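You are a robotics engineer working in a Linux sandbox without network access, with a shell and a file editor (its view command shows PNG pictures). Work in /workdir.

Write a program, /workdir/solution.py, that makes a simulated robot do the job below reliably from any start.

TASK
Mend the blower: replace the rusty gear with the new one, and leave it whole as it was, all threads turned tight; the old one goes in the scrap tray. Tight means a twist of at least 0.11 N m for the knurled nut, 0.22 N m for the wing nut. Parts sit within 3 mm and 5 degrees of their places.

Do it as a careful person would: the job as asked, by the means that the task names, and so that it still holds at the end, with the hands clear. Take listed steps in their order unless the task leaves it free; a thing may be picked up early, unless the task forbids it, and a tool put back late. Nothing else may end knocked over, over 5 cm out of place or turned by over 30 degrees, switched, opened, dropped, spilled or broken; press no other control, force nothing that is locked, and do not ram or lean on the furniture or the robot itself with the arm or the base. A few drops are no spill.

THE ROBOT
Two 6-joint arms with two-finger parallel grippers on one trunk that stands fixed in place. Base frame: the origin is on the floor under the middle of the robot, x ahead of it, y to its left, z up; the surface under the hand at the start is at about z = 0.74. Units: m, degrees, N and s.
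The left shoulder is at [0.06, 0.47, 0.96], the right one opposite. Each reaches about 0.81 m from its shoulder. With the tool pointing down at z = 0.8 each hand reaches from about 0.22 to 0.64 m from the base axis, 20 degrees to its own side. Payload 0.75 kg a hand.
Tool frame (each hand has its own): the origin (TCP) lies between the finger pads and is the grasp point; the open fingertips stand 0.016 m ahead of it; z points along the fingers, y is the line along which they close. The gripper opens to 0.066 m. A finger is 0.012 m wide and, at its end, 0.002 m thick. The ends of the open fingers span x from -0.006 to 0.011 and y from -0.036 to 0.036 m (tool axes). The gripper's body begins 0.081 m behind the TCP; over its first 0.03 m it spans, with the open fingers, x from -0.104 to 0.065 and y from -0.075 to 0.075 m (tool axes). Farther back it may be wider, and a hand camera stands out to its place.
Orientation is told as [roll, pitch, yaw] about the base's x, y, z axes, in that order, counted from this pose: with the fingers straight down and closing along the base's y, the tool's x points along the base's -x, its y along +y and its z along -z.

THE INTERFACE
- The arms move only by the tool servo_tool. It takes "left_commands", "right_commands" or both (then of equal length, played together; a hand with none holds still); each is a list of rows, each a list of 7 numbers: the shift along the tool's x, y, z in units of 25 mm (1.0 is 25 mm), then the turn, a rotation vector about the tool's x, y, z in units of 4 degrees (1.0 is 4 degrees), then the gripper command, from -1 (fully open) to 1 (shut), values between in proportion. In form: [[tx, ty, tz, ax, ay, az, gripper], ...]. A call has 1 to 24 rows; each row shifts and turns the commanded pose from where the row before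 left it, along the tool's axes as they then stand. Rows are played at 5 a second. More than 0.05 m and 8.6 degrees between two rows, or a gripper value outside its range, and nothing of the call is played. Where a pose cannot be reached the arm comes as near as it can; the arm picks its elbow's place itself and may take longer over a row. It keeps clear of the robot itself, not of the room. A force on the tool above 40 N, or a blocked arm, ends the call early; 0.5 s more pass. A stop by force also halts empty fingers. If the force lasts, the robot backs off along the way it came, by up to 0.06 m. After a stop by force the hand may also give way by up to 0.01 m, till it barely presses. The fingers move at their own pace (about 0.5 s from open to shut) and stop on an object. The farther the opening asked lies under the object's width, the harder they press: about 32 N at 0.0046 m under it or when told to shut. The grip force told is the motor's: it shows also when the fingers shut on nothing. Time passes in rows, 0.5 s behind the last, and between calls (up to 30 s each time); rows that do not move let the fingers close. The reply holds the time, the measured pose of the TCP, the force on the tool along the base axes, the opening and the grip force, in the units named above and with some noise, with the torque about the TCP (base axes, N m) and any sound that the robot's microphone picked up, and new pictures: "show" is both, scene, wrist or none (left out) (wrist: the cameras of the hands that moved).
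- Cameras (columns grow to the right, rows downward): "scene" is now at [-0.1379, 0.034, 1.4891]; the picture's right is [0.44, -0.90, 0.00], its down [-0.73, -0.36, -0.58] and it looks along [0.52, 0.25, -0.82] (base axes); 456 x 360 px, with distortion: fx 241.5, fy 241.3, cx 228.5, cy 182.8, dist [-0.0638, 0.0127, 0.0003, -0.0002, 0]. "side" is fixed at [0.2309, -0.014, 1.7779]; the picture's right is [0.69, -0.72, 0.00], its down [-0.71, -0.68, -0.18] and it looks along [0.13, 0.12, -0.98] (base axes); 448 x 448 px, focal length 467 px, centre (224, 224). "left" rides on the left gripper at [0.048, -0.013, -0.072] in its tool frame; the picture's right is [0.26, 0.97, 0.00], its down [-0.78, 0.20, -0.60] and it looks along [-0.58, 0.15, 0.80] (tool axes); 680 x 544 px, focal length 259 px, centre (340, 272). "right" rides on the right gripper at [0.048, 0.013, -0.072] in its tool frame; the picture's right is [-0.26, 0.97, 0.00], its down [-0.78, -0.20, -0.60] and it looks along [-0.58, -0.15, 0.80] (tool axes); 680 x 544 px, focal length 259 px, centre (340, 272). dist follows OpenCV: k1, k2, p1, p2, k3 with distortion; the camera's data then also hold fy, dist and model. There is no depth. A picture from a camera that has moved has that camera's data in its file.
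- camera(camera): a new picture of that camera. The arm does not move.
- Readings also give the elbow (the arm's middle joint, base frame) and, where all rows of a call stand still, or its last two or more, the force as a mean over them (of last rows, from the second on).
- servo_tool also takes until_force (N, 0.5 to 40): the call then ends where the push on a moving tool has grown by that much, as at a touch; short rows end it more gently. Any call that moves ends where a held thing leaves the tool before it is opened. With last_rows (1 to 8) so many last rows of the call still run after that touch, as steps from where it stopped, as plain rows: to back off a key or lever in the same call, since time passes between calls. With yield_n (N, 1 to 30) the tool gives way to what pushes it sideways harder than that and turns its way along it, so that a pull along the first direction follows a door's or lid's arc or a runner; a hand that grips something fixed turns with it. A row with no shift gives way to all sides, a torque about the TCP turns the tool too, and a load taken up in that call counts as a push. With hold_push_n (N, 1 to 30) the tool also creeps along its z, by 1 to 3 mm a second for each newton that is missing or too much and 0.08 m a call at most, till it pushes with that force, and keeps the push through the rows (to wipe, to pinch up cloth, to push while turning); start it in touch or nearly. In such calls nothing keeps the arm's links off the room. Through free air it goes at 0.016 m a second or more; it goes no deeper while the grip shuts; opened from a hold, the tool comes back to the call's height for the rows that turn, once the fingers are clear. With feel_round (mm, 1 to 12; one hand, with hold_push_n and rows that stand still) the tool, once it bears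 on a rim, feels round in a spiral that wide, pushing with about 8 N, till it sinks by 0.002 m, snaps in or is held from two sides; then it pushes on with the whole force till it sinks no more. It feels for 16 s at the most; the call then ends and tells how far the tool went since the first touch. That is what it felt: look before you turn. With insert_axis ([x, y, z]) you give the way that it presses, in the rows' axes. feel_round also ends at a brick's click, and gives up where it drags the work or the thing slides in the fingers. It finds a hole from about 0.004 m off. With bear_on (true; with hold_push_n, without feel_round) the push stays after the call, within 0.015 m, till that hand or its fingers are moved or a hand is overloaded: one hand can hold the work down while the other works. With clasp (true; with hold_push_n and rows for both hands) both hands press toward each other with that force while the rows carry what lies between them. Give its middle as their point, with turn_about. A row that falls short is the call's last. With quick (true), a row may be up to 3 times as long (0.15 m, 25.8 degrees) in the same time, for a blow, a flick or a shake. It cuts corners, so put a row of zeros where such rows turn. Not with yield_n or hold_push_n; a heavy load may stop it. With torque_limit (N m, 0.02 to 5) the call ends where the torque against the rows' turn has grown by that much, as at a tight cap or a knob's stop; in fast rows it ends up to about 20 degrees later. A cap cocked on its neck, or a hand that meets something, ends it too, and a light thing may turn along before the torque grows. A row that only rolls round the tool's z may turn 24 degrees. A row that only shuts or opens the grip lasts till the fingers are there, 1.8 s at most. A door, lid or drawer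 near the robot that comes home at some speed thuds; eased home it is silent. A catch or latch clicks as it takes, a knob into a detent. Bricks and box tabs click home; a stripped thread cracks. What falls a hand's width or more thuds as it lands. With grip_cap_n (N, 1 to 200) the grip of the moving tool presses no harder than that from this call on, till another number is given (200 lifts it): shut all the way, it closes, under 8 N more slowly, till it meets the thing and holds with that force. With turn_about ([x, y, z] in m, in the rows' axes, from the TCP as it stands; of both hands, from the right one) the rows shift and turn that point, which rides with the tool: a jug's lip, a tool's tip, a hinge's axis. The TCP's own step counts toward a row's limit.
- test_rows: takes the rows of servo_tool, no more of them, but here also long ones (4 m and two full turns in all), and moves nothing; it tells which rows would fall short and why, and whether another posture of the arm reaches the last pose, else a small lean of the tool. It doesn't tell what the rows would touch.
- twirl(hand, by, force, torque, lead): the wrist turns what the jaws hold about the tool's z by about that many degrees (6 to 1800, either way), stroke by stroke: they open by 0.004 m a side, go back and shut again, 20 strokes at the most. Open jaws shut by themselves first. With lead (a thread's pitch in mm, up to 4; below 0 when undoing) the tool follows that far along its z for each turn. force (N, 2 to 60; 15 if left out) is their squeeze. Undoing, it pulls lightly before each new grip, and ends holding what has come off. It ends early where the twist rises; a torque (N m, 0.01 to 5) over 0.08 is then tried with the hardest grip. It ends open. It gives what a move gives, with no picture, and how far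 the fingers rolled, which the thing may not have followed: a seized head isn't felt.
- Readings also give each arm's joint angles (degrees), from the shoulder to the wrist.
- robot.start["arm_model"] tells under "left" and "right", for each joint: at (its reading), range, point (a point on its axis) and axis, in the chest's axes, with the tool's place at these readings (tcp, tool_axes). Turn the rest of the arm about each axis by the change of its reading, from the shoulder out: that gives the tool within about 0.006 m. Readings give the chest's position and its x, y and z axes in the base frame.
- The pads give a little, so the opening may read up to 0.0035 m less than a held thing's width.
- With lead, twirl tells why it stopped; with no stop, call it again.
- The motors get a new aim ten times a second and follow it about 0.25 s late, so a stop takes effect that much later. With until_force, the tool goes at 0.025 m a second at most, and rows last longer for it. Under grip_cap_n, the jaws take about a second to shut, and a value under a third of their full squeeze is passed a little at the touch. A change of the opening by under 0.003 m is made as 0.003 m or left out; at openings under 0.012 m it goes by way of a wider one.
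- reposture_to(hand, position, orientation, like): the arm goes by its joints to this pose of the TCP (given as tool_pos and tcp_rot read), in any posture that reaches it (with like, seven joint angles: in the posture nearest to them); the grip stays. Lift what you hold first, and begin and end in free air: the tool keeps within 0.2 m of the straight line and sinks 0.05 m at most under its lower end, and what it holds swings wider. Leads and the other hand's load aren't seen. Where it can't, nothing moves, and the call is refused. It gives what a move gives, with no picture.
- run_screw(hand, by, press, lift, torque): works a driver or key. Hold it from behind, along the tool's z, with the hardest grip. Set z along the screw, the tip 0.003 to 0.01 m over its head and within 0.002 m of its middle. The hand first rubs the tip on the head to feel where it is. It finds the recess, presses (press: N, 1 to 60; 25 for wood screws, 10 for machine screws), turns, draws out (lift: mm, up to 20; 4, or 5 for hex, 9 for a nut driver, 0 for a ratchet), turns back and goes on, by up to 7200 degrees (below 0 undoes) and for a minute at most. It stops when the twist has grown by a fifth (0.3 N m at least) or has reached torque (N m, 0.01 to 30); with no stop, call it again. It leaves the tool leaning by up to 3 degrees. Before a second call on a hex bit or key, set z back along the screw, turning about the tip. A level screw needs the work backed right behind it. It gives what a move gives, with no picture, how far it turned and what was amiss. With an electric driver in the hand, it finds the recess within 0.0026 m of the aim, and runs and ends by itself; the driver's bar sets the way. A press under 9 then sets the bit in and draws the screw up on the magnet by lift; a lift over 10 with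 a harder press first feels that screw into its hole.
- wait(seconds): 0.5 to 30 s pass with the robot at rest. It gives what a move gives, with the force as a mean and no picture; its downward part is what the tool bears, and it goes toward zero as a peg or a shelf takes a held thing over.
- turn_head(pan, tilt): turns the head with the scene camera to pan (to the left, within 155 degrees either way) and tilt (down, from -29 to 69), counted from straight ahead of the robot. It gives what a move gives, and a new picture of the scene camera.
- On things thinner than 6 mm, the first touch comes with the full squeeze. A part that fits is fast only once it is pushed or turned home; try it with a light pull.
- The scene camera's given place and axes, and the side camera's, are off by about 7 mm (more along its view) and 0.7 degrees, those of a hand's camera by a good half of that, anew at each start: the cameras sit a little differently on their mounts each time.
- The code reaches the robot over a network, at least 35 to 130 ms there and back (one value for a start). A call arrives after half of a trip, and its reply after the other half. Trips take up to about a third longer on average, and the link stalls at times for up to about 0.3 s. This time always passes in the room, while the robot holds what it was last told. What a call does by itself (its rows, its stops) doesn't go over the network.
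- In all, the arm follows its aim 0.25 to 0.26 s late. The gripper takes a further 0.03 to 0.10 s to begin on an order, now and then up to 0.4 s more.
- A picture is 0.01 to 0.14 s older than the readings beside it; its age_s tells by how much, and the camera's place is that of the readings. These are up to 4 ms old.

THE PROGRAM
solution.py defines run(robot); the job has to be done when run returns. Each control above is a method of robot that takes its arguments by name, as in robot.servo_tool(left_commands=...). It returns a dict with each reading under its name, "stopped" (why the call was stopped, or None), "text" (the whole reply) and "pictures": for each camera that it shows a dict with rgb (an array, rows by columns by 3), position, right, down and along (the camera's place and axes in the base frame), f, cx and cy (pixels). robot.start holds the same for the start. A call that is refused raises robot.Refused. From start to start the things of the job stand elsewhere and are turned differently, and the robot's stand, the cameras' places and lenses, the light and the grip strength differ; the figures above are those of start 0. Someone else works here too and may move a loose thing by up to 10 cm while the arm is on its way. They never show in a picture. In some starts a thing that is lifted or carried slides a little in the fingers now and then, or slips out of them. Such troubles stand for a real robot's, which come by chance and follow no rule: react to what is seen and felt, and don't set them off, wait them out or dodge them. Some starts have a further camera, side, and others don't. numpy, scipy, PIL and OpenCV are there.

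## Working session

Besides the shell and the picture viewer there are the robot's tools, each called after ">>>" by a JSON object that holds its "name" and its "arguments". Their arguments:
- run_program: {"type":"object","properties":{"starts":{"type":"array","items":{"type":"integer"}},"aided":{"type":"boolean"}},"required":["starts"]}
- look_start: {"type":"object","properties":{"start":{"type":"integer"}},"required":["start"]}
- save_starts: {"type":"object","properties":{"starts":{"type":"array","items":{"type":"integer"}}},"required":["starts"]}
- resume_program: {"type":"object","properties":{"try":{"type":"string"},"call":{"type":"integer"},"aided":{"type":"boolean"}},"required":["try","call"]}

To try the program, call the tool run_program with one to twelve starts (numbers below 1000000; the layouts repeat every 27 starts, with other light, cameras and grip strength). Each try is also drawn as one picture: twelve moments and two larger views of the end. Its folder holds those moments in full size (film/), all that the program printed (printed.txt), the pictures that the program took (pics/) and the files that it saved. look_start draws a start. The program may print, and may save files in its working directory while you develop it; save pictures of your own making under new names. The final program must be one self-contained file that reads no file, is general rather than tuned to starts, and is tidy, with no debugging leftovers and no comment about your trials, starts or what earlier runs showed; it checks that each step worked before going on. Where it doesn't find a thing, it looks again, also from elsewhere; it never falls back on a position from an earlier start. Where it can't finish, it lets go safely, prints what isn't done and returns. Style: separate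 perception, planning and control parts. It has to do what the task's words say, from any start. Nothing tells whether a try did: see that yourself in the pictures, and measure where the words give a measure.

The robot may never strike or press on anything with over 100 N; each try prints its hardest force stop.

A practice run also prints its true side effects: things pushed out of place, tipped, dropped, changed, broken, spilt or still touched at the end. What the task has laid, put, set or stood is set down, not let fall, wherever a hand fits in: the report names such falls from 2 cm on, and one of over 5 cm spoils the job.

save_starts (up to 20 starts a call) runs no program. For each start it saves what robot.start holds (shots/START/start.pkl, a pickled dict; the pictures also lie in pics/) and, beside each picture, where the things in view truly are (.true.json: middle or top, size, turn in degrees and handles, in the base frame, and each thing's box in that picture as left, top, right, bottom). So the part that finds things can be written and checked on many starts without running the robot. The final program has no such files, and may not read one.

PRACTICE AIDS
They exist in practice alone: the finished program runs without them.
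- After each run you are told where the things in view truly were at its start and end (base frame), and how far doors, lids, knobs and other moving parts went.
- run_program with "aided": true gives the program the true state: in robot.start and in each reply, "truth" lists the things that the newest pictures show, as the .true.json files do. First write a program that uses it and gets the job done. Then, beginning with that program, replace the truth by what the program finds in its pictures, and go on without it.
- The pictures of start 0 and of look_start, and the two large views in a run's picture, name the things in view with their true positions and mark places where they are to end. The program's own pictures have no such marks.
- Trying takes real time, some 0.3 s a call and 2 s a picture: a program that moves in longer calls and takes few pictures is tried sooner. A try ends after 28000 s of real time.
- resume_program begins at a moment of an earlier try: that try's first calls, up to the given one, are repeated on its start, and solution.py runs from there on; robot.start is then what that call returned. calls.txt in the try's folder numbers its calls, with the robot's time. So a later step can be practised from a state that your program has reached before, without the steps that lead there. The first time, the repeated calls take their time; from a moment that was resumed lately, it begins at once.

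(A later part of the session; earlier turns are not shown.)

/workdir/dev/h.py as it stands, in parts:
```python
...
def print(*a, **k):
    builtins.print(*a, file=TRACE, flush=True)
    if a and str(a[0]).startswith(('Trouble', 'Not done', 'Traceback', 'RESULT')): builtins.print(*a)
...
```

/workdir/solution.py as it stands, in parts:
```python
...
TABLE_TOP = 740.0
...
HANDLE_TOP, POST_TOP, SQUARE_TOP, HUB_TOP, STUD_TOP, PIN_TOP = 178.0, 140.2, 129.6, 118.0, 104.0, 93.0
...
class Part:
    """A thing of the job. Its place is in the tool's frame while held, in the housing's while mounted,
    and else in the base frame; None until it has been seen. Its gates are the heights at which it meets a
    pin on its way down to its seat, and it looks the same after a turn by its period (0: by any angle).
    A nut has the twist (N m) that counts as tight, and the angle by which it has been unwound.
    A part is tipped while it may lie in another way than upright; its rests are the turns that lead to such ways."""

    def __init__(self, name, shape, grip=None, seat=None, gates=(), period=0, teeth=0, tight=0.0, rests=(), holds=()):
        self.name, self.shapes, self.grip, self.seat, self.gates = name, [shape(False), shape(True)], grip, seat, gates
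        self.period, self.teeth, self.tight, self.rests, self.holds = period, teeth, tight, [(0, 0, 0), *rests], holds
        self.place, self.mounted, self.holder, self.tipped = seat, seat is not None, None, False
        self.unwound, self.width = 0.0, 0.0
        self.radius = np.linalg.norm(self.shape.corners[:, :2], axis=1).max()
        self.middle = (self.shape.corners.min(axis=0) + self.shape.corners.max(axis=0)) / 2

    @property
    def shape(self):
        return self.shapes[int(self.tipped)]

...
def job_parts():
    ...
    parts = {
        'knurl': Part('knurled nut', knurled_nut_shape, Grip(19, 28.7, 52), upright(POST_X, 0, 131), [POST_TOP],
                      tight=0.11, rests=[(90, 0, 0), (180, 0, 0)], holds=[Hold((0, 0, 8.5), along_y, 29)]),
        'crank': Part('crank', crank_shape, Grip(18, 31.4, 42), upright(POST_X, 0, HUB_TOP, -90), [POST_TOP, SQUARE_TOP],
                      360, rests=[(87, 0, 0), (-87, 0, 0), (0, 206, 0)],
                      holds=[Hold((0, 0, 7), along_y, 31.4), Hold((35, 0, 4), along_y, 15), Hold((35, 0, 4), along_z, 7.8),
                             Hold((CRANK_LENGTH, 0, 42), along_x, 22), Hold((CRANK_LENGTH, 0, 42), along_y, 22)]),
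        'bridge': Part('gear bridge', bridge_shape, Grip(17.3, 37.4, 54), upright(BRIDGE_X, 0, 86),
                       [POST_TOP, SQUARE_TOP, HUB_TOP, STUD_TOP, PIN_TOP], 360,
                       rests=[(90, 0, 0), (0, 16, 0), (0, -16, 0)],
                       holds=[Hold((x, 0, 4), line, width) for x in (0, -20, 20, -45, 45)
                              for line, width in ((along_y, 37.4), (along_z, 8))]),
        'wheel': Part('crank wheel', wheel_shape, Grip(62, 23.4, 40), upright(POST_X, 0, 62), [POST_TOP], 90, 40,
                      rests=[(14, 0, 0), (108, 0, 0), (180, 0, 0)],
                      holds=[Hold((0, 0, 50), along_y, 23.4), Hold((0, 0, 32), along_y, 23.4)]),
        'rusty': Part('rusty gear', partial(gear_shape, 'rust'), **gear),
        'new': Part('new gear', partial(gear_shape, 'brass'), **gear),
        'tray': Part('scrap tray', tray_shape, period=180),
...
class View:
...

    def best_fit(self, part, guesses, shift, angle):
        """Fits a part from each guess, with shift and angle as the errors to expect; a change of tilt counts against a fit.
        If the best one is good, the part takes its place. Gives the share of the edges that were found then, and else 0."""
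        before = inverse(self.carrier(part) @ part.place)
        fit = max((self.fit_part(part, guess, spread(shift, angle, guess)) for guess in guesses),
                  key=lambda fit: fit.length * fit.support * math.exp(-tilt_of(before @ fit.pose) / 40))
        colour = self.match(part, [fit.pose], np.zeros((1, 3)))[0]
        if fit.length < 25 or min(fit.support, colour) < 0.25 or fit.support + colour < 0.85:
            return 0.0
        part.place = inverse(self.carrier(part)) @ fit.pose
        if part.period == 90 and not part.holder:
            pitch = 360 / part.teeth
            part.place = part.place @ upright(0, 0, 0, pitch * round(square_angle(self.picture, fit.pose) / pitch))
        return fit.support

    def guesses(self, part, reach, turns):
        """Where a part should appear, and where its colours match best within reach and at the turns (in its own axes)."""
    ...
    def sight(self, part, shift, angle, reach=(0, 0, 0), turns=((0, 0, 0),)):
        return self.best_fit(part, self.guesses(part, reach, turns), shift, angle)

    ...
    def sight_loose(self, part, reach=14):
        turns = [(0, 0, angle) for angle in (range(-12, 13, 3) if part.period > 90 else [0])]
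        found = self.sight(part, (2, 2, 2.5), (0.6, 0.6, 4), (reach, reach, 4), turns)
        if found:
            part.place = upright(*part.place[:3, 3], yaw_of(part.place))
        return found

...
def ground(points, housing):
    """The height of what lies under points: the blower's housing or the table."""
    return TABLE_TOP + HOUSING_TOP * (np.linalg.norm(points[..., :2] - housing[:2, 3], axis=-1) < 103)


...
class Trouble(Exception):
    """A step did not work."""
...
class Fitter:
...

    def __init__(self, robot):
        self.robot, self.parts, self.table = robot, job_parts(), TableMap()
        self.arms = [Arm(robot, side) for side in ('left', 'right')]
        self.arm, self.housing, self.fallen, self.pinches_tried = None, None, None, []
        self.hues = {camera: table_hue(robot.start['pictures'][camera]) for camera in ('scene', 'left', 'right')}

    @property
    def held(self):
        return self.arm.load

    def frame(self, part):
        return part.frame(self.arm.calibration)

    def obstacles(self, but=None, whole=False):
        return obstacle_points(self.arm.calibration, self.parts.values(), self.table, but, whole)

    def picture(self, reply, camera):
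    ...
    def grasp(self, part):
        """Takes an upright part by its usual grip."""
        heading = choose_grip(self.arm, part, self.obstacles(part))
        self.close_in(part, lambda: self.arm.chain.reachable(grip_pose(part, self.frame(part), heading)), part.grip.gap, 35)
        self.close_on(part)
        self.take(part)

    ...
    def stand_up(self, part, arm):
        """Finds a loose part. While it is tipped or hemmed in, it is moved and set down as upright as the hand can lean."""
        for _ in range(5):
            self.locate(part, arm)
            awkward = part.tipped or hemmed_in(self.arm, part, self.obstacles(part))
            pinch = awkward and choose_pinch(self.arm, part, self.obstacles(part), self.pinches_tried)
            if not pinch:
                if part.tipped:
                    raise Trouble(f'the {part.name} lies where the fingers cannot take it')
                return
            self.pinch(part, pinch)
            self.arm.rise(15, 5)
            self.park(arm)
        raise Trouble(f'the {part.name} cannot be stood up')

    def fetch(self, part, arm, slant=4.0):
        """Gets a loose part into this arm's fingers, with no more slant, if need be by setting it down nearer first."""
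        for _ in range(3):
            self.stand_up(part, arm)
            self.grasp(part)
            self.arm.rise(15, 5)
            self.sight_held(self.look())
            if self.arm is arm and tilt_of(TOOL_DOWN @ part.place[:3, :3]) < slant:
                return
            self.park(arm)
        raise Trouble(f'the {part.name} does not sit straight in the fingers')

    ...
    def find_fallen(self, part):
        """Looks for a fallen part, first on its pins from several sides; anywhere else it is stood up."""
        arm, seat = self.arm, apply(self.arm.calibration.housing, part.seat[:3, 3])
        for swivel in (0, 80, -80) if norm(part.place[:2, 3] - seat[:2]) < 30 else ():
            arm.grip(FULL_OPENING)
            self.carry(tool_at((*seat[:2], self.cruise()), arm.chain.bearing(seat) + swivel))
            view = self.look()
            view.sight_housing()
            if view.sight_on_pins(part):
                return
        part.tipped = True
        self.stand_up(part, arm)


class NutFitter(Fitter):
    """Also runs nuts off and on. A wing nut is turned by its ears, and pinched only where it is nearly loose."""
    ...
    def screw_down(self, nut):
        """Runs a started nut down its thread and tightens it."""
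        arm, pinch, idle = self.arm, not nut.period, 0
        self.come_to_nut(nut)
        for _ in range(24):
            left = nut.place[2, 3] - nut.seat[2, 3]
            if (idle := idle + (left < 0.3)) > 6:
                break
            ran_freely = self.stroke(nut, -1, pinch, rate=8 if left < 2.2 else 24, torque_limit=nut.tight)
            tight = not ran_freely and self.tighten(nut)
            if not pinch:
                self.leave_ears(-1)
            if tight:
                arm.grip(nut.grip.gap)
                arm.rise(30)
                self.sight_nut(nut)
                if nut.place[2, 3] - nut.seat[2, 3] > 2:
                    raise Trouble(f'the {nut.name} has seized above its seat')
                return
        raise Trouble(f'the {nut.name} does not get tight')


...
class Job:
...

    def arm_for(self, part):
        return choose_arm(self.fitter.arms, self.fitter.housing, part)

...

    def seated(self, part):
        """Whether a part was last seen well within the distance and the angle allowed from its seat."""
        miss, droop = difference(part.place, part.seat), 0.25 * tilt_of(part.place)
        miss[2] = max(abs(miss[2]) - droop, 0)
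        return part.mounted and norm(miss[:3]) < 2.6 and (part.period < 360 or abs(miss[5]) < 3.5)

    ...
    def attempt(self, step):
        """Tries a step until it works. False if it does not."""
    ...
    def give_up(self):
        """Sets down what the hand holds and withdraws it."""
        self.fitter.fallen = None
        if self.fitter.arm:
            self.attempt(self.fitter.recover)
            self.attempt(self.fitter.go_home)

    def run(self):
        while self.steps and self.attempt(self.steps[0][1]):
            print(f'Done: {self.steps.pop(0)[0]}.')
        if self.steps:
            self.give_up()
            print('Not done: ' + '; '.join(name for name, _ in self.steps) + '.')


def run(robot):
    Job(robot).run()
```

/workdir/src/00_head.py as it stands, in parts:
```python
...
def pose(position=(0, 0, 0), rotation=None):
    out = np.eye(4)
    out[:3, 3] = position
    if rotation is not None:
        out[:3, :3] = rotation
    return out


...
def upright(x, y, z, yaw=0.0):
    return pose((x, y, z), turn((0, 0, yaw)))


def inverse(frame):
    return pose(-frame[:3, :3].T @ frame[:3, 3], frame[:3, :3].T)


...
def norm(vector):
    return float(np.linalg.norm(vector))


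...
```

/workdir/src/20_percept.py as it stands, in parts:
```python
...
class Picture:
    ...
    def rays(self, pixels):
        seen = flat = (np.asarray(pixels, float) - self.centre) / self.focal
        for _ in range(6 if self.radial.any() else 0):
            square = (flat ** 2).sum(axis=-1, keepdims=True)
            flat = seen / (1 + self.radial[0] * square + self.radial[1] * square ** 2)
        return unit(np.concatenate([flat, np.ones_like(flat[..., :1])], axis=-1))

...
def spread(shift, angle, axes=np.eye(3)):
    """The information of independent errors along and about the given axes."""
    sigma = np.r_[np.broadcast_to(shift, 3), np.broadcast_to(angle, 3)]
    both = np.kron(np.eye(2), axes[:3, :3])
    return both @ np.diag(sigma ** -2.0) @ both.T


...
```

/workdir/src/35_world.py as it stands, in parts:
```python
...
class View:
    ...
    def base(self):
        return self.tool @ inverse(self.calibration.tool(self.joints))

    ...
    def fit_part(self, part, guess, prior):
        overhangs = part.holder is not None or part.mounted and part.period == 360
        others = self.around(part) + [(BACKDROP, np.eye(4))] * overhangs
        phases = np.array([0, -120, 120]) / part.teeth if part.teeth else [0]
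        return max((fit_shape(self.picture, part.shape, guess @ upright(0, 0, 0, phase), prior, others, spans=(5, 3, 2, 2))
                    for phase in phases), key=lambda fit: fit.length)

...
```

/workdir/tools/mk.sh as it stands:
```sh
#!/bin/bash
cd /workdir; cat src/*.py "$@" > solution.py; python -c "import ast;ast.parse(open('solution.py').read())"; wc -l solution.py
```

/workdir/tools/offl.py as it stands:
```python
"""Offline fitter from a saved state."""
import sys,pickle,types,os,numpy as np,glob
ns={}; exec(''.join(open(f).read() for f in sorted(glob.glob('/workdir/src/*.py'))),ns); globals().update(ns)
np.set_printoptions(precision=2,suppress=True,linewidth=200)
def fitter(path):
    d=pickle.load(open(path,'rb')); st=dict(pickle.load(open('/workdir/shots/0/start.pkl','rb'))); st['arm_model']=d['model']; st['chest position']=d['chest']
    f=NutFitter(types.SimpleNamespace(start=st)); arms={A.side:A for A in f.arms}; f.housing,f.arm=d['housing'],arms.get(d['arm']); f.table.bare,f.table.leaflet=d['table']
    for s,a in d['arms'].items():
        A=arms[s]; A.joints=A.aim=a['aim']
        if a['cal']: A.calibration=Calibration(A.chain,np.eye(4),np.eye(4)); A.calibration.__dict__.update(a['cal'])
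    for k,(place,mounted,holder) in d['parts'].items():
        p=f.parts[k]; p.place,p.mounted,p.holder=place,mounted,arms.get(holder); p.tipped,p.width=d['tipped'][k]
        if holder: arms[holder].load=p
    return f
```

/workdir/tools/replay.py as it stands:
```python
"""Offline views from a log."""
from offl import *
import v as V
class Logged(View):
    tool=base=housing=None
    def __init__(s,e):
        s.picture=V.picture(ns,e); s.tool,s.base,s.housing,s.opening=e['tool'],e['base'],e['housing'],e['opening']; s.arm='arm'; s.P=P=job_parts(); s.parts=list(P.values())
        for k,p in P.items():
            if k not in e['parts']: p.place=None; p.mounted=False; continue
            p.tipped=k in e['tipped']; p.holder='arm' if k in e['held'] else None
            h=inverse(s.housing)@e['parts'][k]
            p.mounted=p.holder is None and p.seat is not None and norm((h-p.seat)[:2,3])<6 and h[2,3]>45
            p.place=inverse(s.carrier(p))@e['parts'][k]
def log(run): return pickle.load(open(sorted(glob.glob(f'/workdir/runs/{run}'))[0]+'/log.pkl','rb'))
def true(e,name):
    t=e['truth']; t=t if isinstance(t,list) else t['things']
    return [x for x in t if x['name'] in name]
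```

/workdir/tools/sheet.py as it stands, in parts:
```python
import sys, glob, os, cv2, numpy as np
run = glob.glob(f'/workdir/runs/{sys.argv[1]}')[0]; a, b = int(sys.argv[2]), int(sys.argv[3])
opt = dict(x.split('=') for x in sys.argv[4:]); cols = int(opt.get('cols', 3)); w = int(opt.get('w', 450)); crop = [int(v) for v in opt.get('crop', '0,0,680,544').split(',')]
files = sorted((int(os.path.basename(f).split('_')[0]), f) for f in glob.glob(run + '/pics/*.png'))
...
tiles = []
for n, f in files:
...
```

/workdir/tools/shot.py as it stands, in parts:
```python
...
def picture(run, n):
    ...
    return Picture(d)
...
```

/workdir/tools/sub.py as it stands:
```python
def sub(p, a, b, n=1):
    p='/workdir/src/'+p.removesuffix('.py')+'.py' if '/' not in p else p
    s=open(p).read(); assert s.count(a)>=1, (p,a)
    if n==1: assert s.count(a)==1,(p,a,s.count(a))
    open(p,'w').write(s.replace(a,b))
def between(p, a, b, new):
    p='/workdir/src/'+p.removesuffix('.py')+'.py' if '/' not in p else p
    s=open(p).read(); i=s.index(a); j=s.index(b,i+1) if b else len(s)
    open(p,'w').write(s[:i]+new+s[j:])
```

View /workdir/out/a.png

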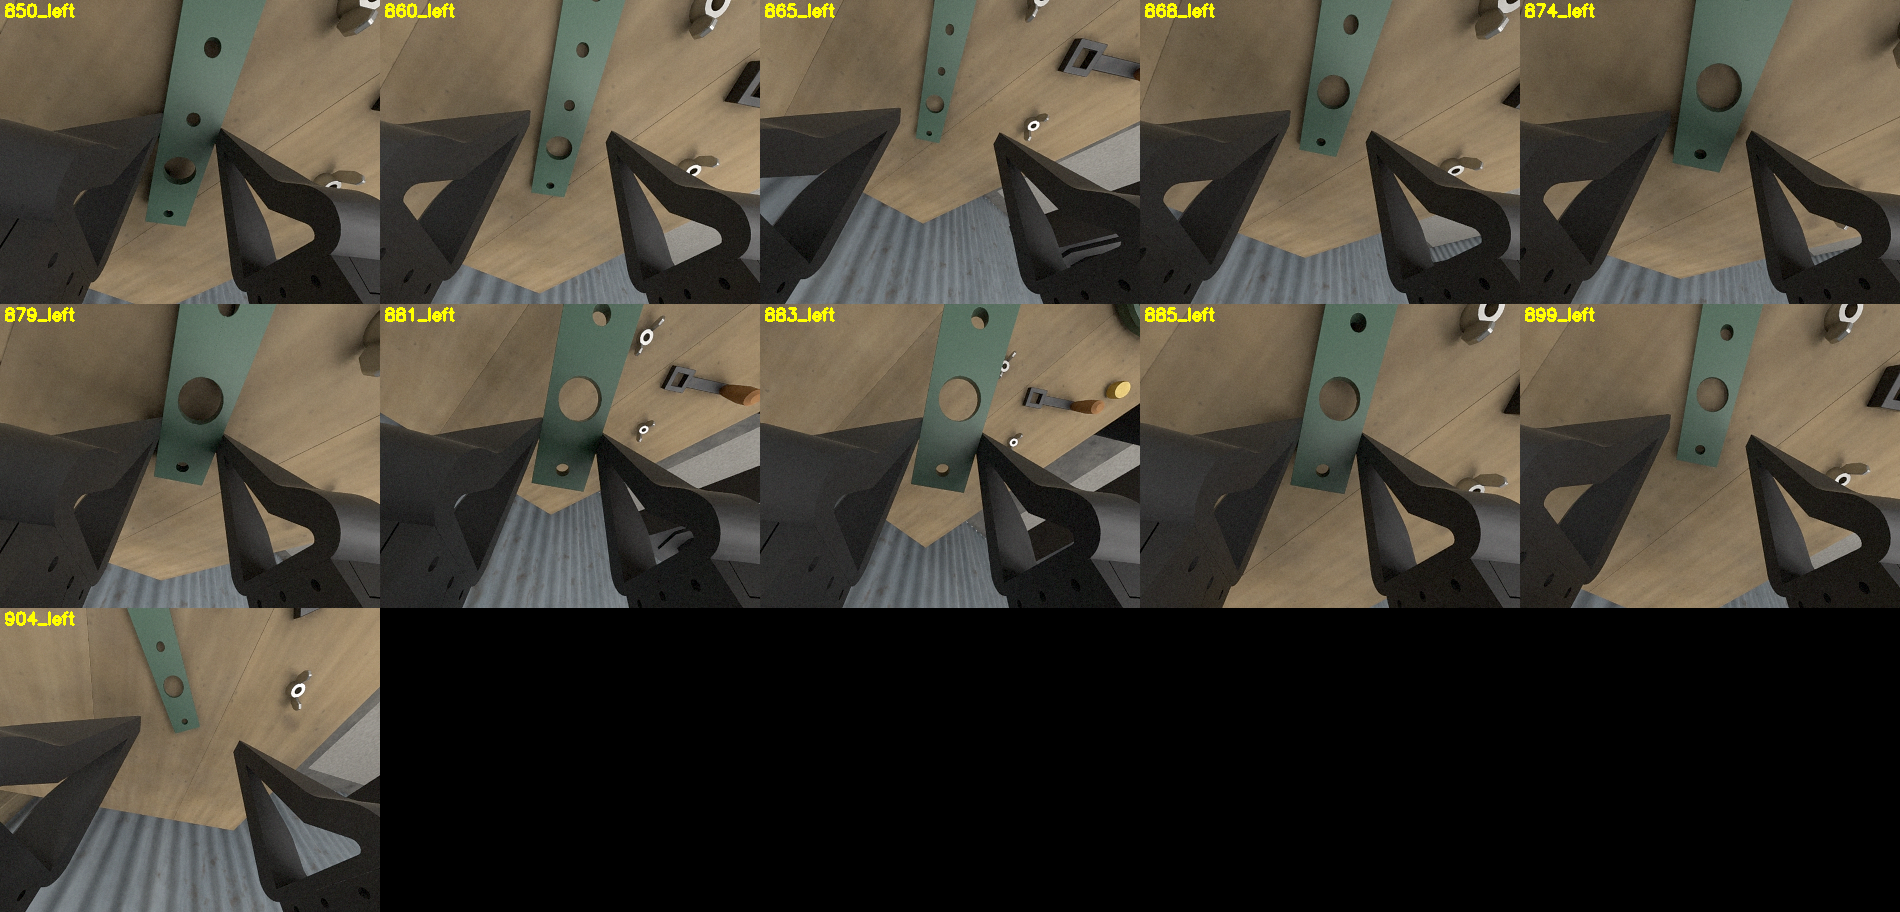

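```bash
cd /workdir && export PYTHONPATH=tools:$PYTHONPATH && cat > /tmp/t8.py <<'EOF'
from replay import *
for run in sys.argv[1:]:
    L=log(run); out=[]
    for i,e in enumerate(L):
        if 'parts' not in e or 'tool' not in e or e['held'] or 'bridge' not in e['parts'] or 'bridge' in e['tipped']: continue
        b=inverse(e['base'])@e['parts']['bridge']; t=inverse(e['base'])@e['tool']
        if b[2,3]>760 or norm((b-t)[:2,3])>70: continue
        v=Logged(e); p=v.P['bridge']; g=v.base@p.place
        def f(g):
            fit=v.fit_part(p,g,spread((2,2,2.5),(0.6,0.6,4),g)); return '%.2f/%.2f/%d'%(fit.support,fit.holes,fit.length)
        print(run[4:],i,'z%.0f'%(t[2,3]-740),'ok',f(g),'flip',f(g@upright(0,0,0,180)),'slid',*[f(g@pose((s,0,0))) for s in (-40,-15,15,40)],flush=True)
EOF
(python /tmp/t8.py 067_start41 067_start45 067_start48 067_start52 067_start54 067_start56 > /tmp/o1.txt 2>&1 &) ; python /tmp/t8.py 067_start42 067_start47 067_start50 067_start57 067_start59 067_start61 > /tmp/o2.txt 2>&1; sleep 3; cat /tmp/o1.txt /tmp/o2.txt; python - <<'EOF'
from shot import *
for n,px in ((860,(558-380,148)),(865,(934-760,104)),(868,(1333-1140,92)),(874,(1719-1520,87))):
    p=picture('071_start4055',n); r=p.told[:3,:3]@p.rays(np.array(px)*680/380); o=p.told[:3,3]; print(n,o+r*(748-o[2])/r[2])
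EOF
```

```text
start41 65 z49 ok 0.96/0.99/1002 flip 0.75/0.35/800 slid 0.56/0.34/587 0.62/0.23/702 0.64/0.21/658 0.73/0.48/682
start41 100 z133 ok 1.00/0.99/794 flip 0.79/0.35/636 slid 0.59/0.32/476 0.66/0.27/569 0.71/0.26/541 0.75/0.40/511
start41 101 z55 ok 0.95/0.98/994 flip 0.76/0.40/809 slid 0.50/0.31/559 0.60/0.22/677 0.67/0.26/671 0.74/0.53/680
start41 102 z21 ok 0.88/0.99/967 flip 0.68/0.42/777 slid 0.48/0.37/571 0.54/0.25/644 0.58/0.31/640 0.64/0.53/651
start45 70 z49 ok 0.96/0.94/1033 flip 0.68/0.12/755 slid 0.54/0.21/620 0.57/0.04/667 0.58/0.03/627 0.68/0.32/656
start45 106 z133 ok 1.00/1.00/897 flip 0.77/0.34/694 slid 0.61/0.25/454 0.57/0.03/496 0.59/0.02/509 0.64/0.26/522
start45 107 z55 ok 0.96/0.94/993 flip 0.68/0.10/718 slid 0.54/0.23/588 0.57/0.01/637 0.58/0.02/604 0.68/0.32/636
start45 108 z21 ok 0.90/0.95/1013 flip 0.58/0.10/693 slid 0.48/0.21/607 0.51/0.02/592 0.52/0.03/561 0.57/0.27/594
start48 84 z56 ok 0.95/0.98/967 flip 0.68/0.16/708 slid 0.52/0.24/579 0.56/0.03/609 0.57/0.03/574 0.65/0.30/602
start48 120 z130 ok 1.00/1.00/786 flip 0.74/0.19/592 slid 0.56/0.21/486 0.60/0.03/512 0.62/0.03/481 0.71/0.31/489
start48 121 z52 ok 0.95/1.00/988 flip 0.66/0.15/709 slid 0.51/0.23/571 0.54/0.03/616 0.57/0.06/592 0.65/0.33/615
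start48 122 z22 ok 0.88/0.92/993 flip 0.60/0.15/714 slid 0.47/0.22/591 0.51/0.05/597 0.51/0.03/553 0.56/0.26/578
start52 70 z45 ok 1.00/0.99/1079 flip 0.78/0.27/819 slid 0.67/0.24/662 0.63/0.15/695 0.61/0.12/716 0.56/0.25/622
start52 106 z131 ok 1.00/1.00/1040 flip 0.81/0.23/859 slid 0.64/0.27/714 0.69/0.07/778 0.74/0.14/751 0.78/0.32/702
start52 107 z51 ok 0.98/1.00/1016 flip 0.73/0.24/776 slid 0.56/0.27/614 0.60/0.09/667 0.61/0.07/625 0.71/0.40/667
start52 108 z19 ok 0.88/0.96/984 flip 0.63/0.29/743 slid 0.49/0.30/609 0.52/0.12/601 0.54/0.19/586 0.60/0.41/614
start54 69 z48 ok 0.99/1.00/1069 flip 0.73/0.18/766 slid 0.65/0.23/623 0.56/0.05/620 0.57/0.07/659 0.53/0.16/595
start54 121 z131 ok 1.00/1.00/788 flip 0.74/0.19/591 slid 0.57/0.24/494 0.61/0.04/514 0.63/0.05/485 0.70/0.30/485
start54 122 z56 ok 0.99/1.00/1044 flip 0.70/0.17/721 slid 0.63/0.22/600 0.57/0.05/603 0.56/0.05/637 0.53/0.17/573
start54 123 z22 ok 0.94/0.99/1103 flip 0.67/0.16/745 slid 0.66/0.27/648 0.55/0.08/655 0.56/0.05/672 0.51/0.18/639
start56 65 z48 ok 0.87/1.00/934 flip 0.59/0.16/647 slid 0.43/0.22/495 0.46/0.01/528 0.47/0.01/498 0.57/0.34/551
start56 104 z133 ok 1.00/1.00/844 flip 0.76/0.25/647 slid 0.56/0.21/465 0.58/0.03/527 0.63/0.02/509 0.72/0.30/518
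start56 105 z52 ok 0.90/1.00/959 flip 0.62/0.17/684 slid 0.46/0.22/507 0.49/0.02/564 0.51/0.01/538 0.60/0.31/576
start56 106 z19 ok 0.80/0.92/902 flip 0.50/0.13/593 slid 0.39/0.22/508 0.42/0.02/471 0.42/0.02/438 0.44/0.23/465
start42 75 z50 ok 0.92/0.98/944 flip 0.71/0.32/742 slid 0.50/0.29/532 0.57/0.15/632 0.60/0.20/614 0.70/0.54/654
start42 112 z135 ok 0.88/1.00/910 flip 0.74/0.41/768 slid 0.57/0.31/583 0.58/0.19/632 0.66/0.19/625 0.68/0.41/610
start42 113 z57 ok 0.96/1.00/1004 flip 0.76/0.42/816 slid 0.48/0.28/530 0.59/0.22/672 0.64/0.24/648 0.70/0.43/634
start42 114 z22 ok 0.88/0.98/982 flip 0.64/0.30/747 slid 0.48/0.32/574 0.52/0.15/623 0.55/0.22/618 0.61/0.41/625
start42 131 z50 ok 0.94/1.00/1048 flip 0.73/0.37/828 slid 0.53/0.34/566 0.56/0.19/676 0.64/0.25/678 0.68/0.42/656
start42 132 z134 ok 1.00/1.00/803 flip 0.80/0.38/651 slid 0.59/0.32/475 0.62/0.16/542 0.68/0.16/521 0.73/0.35/504
start42 133 z55 ok 0.94/1.00/994 flip 0.73/0.39/795 slid 0.48/0.32/525 0.55/0.15/629 0.62/0.19/630 0.70/0.46/643
start42 134 z20 ok 0.88/0.98/962 flip 0.64/0.31/735 slid 0.42/0.32/558 0.53/0.20/637 0.55/0.24/611 0.62/0.45/626
start47 65 z48 ok 1.00/1.00/1056 flip 0.75/0.20/778 slid 0.68/0.25/651 0.63/0.11/671 0.60/0.09/687 0.54/0.20/589
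start47 103 z129 ok 0.99/0.99/907 flip 0.81/0.40/737 slid 0.64/0.20/511 0.61/0.08/525 0.57/0.10/479 0.50/0.20/400
start47 104 z52 ok 1.00/1.00/1046 flip 0.75/0.20/765 slid 0.69/0.24/625 0.60/0.07/636 0.60/0.08/674 0.54/0.17/596
start47 105 z22 ok 0.99/1.00/1156 flip 0.73/0.19/814 slid 0.68/0.27/672 0.59/0.10/693 0.60/0.10/727 0.55/0.23/682
start50 64 z49 ok 0.98/0.95/1051 flip 0.72/0.18/795 slid 0.55/0.21/603 0.58/0.02/676 0.61/0.01/647 0.71/0.30/675
start50 99 z131 ok 0.95/1.00/889 flip 0.74/0.33/685 slid 0.42/0.14/421 0.45/0.02/434 0.46/0.02/420 0.46/0.19/400
start50 100 z54 ok 0.98/0.99/1023 flip 0.70/0.15/752 slid 0.54/0.21/591 0.57/0.02/654 0.60/0.01/628 0.69/0.30/656
start50 101 z22 ok 0.96/0.95/1087 flip 0.67/0.14/799 slid 0.54/0.22/674 0.57/0.02/684 0.58/0.01/650 0.66/0.26/687
start57 66 z51 ok 0.98/1.00/1000 flip 0.70/0.15/730 slid 0.54/0.23/578 0.57/0.03/637 0.59/0.03/608 0.69/0.32/639
start57 120 z129 ok 0.96/1.00/799 flip 0.76/0.35/627 slid 0.42/0.14/398 0.46/0.02/406 0.48/0.02/376 0.47/0.17/336
start57 121 z54 ok 0.95/0.99/1006 flip 0.68/0.14/696 slid 0.63/0.20/567 0.53/0.03/569 0.54/0.02/610 0.49/0.16/555
start57 122 z23 ok 0.92/1.00/1079 flip 0.63/0.13/705 slid 0.59/0.23/573 0.48/0.02/571 0.50/0.02/603 0.45/0.14/569
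start59 67 z49 ok 0.94/0.99/997 flip 0.65/0.13/705 slid 0.51/0.22/594 0.54/0.02/604 0.55/0.01/568 0.63/0.32/610
start59 102 z129 ok 1.00/1.00/895 flip 0.75/0.30/681 slid 0.61/0.24/475 0.57/0.02/503 0.61/0.02/523 0.66/0.25/528
start59 103 z51 ok 0.98/1.00/1034 flip 0.69/0.14/748 slid 0.54/0.22/608 0.57/0.02/650 0.58/0.01/612 0.68/0.32/653
start59 104 z22 ok 0.89/0.92/1002 flip 0.60/0.13/712 slid 0.48/0.21/603 0.50/0.02/592 0.51/0.01/558 0.57/0.25/593
start61 69 z49 ok 1.00/1.00/1122 flip 0.75/0.24/826 slid 0.65/0.18/656 0.60/0.01/658 0.56/0.02/673 0.52/0.15/572
start61 105 z130 ok 1.00/1.00/1059 flip 0.80/0.17/863 slid 0.63/0.22/700 0.68/0.01/779 0.71/0.02/740 0.77/0.28/714
start61 106 z55 ok 0.95/1.00/1008 flip 0.68/0.21/746 slid 0.49/0.21/518 0.53/0.02/605 0.55/0.01/571 0.64/0.30/605
start61 107 z22 ok 0.89/0.97/993 flip 0.58/0.13/688 slid 0.45/0.21/551 0.48/0.03/578 0.48/0.01/541 0.56/0.28/580
860 [500.96 540.38 748.  ]
865 [502.16 544.42 748.  ]
868 [533.73 500.67 748.  ]
874 [547.17 482.58 748.  ]
```

```bash
cd /workdir && export PYTHONPATH=tools:$PYTHONPATH && cat > /tmp/edit2.py <<'EOF'
from sub import *
W='35_world'
sub(W,'''    A part is tipped while it may lie in another way than upright; its rests are the turns that lead to such ways."""

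    def __init__(self, name, shape, grip=None, seat=None, gates=(), period=0, teeth=0, tight=0.0, rests=(), holds=()):
''','''    A part is tipped while it may lie in another way than upright; its rests are the turns that lead to such ways.
    Of a plain strip, only the holes tell which way round it lies and how far along its length."""

    def __init__(self, name, shape, grip=None, seat=None, gates=(), period=0, teeth=0, tight=0.0, rests=(), holds=(),
                 plain=False):
''')
sub(W,"        self.unwound, self.width = 0.0, 0.0\n","        self.plain, self.unwound, self.width = plain, 0.0, 0.0\n")
sub(W,"STUD_TOP, PIN_TOP], 360,\n","STUD_TOP, PIN_TOP], 360, plain=True,\n")
sub(W,"    def best_fit(self, part, guesses, shift, angle):","    def best_fit(self, part, guesses, shift, angle, holes=0.0):")
sub(W,"or fit.support + colour < 0.85:","or fit.support + colour < 0.85 or fit.holes < holes:")
sub(W,'''        found = self.sight(part, (2, 2, 2.5), (0.6, 0.6, 4), (reach, reach, 4), turns)
''','''        guesses = self.guesses(part, (reach, reach, 4), turns)
        guesses += [guess @ upright(0, 0, 0, 180) for guess in guesses if part.plain]
        found = self.best_fit(part, guesses, (2, 2, 2.5), (0.6, 0.6, 4), 0.7 * part.plain)
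''')
S='55_skills'
sub(S,'''        """Finds a loose part. While it is tipped or hemmed in, it is moved and set down as upright as the hand can lean."""
''','''        """Finds a loose part. While it is tipped or hemmed in, it is moved and set down as upright as the hand can lean.
        False if it lies where the fingers cannot take it."""
''')
sub(S,'''            if not pinch:
                if part.tipped:
                    raise Trouble(f'the {part.name} lies where the fingers cannot take it')
                return
''','''            if not pinch:
                return not part.tipped
''')
sub(S,'''            self.stand_up(part, arm)
            self.grasp(part)
''','''            if not self.stand_up(part, arm):
                raise Trouble(f'the {part.name} lies where the fingers cannot take it')
            self.grasp(part)
''')
sub(S,"anywhere else it is stood up.","anywhere else it is stood up, if it can be.")
sub('57_nuts','''                    raise Trouble(f'the {nut.name} has seized above its seat')
''','''                    raise Trouble(f'the {nut.name} has seized above its seat')
                nut.unwound = 0.0
''')
J='60_job'
between(J,'    def __init__(self, robot):','    def arm_for','''    def __init__(self, robot):
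        self.robot, self.fitter = robot, NutFitter(robot)
        self.parts = self.fitter.parts

    def plan(self):
        """The steps, each with its name."""
        stack = [self.parts[key] for key in ('knurl', 'crank', 'inner', 'outer', 'bridge', 'wheel')]
        steps = [('find the blower', self.fitter.survey)]
        steps += [(f'take off the {part.name}', partial(self.strip, part)) for part in stack + [self.parts['rusty']]]
        steps += [('see that nothing lies on the housing', self.clear_housing)]
        steps += [(f'put on the {part.name}', partial(self.fasten if part.tight else self.build, part))
                  for part in [self.parts['new']] + stack[::-1]]
        return steps + [('check the crank', self.check_crank), ('put the rusty gear in the scrap tray', self.scrap),
                        ('clear the hands', self.fitter.go_home)]

''')
sub(J,'''    def seated(self, part):''','''    def strays(self):
        """The parts that have fallen onto the housing and still lie there."""
        return [part for part in self.parts.values() if part.tipped and not part.holder and part.place is not None
                and ground(part.place[:3, 3], self.fitter.housing) > TABLE_TOP]

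    def clear_housing(self):
        for part in self.strays():
            self.fitter.stand_up(part, self.arm_for(part))
        if strays := self.strays():
            raise Trouble(f'the {strays[0].name} still lies on the housing')

    def seated(self, part):''')
between(J,'    def run(self):','def run(robot)','''    def work_through(self, steps):
        """Does the steps in their order, and gives the names of those that are left undone."""
        for index, (name, step) in enumerate(steps):
            if not self.attempt(step):
                self.give_up()
                return [name for name, _ in steps[index:]]
            print(f'Done: {name}.')
        return []

    def run(self):
        undone = self.work_through(self.plan())
        if undone and self.strays():
            print('Taking the blower apart again to get at a fallen part.')
            undone = self.work_through(self.plan())
        if undone:
            print(f'Not done: {"; ".join(undone)}.')


''')
EOF
python /tmp/edit2.py && tools/mk.sh && awk 'length>124' solution.py; diff old/solution_071.py solution.py | head -150; python tools/sheet.py 071_start4057 940 1130 cols=8 w=240 crop=220,120,480,340
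```

```text
2439 solution.py
826c826,827
<     A part is tipped while it may lie in another way than upright; its rests are the turns that lead to such ways."""
---
>     A part is tipped while it may lie in another way than upright; its rests are the turns that lead to such ways.
>     Of a plain strip, only the holes tell which way round it lies and how far along its length."""
828c829,830
<     def __init__(self, name, shape, grip=None, seat=None, gates=(), period=0, teeth=0, tight=0.0, rests=(), holds=()):
---
>     def __init__(self, name, shape, grip=None, seat=None, gates=(), period=0, teeth=0, tight=0.0, rests=(), holds=(),
>                  plain=False):
832c834
<         self.unwound, self.width = 0.0, 0.0
---
>         self.plain, self.unwound, self.width = plain, 0.0, 0.0
871c873
<                        [POST_TOP, SQUARE_TOP, HUB_TOP, STUD_TOP, PIN_TOP], 360,
---
>                        [POST_TOP, SQUARE_TOP, HUB_TOP, STUD_TOP, PIN_TOP], 360, plain=True,
971c973
<     def best_fit(self, part, guesses, shift, angle):
---
>     def best_fit(self, part, guesses, shift, angle, holes=0.0):
978c980
<         if fit.length < 25 or min(fit.support, colour) < 0.25 or fit.support + colour < 0.85:
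---
>         if fit.length < 25 or min(fit.support, colour) < 0.25 or fit.support + colour < 0.85 or fit.holes < holes:
1016c1018,1020
<         found = self.sight(part, (2, 2, 2.5), (0.6, 0.6, 4), (reach, reach, 4), turns)
---
>         guesses = self.guesses(part, (reach, reach, 4), turns)
>         guesses += [guess @ upright(0, 0, 0, 180) for guess in guesses if part.plain]
>         found = self.best_fit(part, guesses, (2, 2, 2.5), (0.6, 0.6, 4), 0.7 * part.plain)
1885c1889,1890
<         """Finds a loose part. While it is tipped or hemmed in, it is moved and set down as upright as the hand can lean."""
---
>         """Finds a loose part. While it is tipped or hemmed in, it is moved and set down as upright as the hand can lean.
>         False if it lies where the fingers cannot take it."""
1891,1893c1896
<                 if part.tipped:
<                     raise Trouble(f'the {part.name} lies where the fingers cannot take it')
<                 return
---
>                 return not part.tipped
1902c1905,1906
<             self.stand_up(part, arm)
---
>             if not self.stand_up(part, arm):
>                 raise Trouble(f'the {part.name} lies where the fingers cannot take it')
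2117c2121
<         """Looks for a fallen part, first on its pins from several sides; anywhere else it is stood up."""
---
>         """Looks for a fallen part, first on its pins from several sides; anywhere else it is stood up, if it can be."""
2292a2297
>                 nut.unwound = 0.0
2308,2315c2313,2324
<         self.parts = parts = self.fitter.parts
<         stack = [parts[key] for key in ('knurl', 'crank', 'inner', 'outer', 'bridge', 'wheel')]
<         self.steps = [('find the blower', self.fitter.survey)]
<         self.steps += [(f'take off the {part.name}', partial(self.strip, part)) for part in stack + [parts['rusty']]]
<         self.steps += [(f'put on the {part.name}', partial(self.fasten if part.tight else self.build, part))
<                        for part in [parts['new']] + stack[::-1]]
<         self.steps += [('check the crank', self.check_crank), ('put the rusty gear in the scrap tray', self.scrap),
<                        ('clear the hands', self.fitter.go_home)]
---
>         self.parts = self.fitter.parts
> 
>     def plan(self):
>         """The steps, each with its name."""
>         stack = [self.parts[key] for key in ('knurl', 'crank', 'inner', 'outer', 'bridge', 'wheel')]
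>         steps = [('find the blower', self.fitter.survey)]
>         steps += [(f'take off the {part.name}', partial(self.strip, part)) for part in stack + [self.parts['rusty']]]
>         steps += [('see that nothing lies on the housing', self.clear_housing)]
>         steps += [(f'put on the {part.name}', partial(self.fasten if part.tight else self.build, part))
>                   for part in [self.parts['new']] + stack[::-1]]
>         return steps + [('check the crank', self.check_crank), ('put the rusty gear in the scrap tray', self.scrap),
>                         ('clear the hands', self.fitter.go_home)]
2330a2340,2350
>     def strays(self):
>         """The parts that have fallen onto the housing and still lie there."""
>         return [part for part in self.parts.values() if part.tipped and not part.holder and part.place is not None
>                 and ground(part.place[:3, 3], self.fitter.housing) > TABLE_TOP]
> 
>     def clear_housing(self):
>         for part in self.strays():
>             self.fitter.stand_up(part, self.arm_for(part))
>         if strays := self.strays():
>             raise Trouble(f'the {strays[0].name} still lies on the housing')
> 
2399a2420,2428
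>     def work_through(self, steps):
>         """Does the steps in their order, and gives the names of those that are left undone."""
>         for index, (name, step) in enumerate(steps):
>             if not self.attempt(step):
>                 self.give_up()
>                 return [name for name, _ in steps[index:]]
>             print(f'Done: {name}.')
>         return []
> 
2401,2405c2430,2435
<         while self.steps and self.attempt(self.steps[0][1]):
<             print(f'Done: {self.steps.pop(0)[0]}.')
<         if self.steps:
<             self.give_up()
<             print('Not done: ' + '; '.join(name for name, _ in self.steps) + '.')
---
>         undone = self.work_through(self.plan())
>         if undone and self.strays():
>             print('Taking the blower apart again to get at a fallen part.')
>             undone = self.work_through(self.plan())
>         if undone:
>             print(f'Not done: {"; ".join(undone)}.')
[940, 942, 949, 956, 961, 970, 978, 986, 994, 1005, 1014, 1027, 1037, 1046, 1056, 1072, 1081, 1086, 1093, 1098, 1104, 1106, 1111, 1120, 1130]
```

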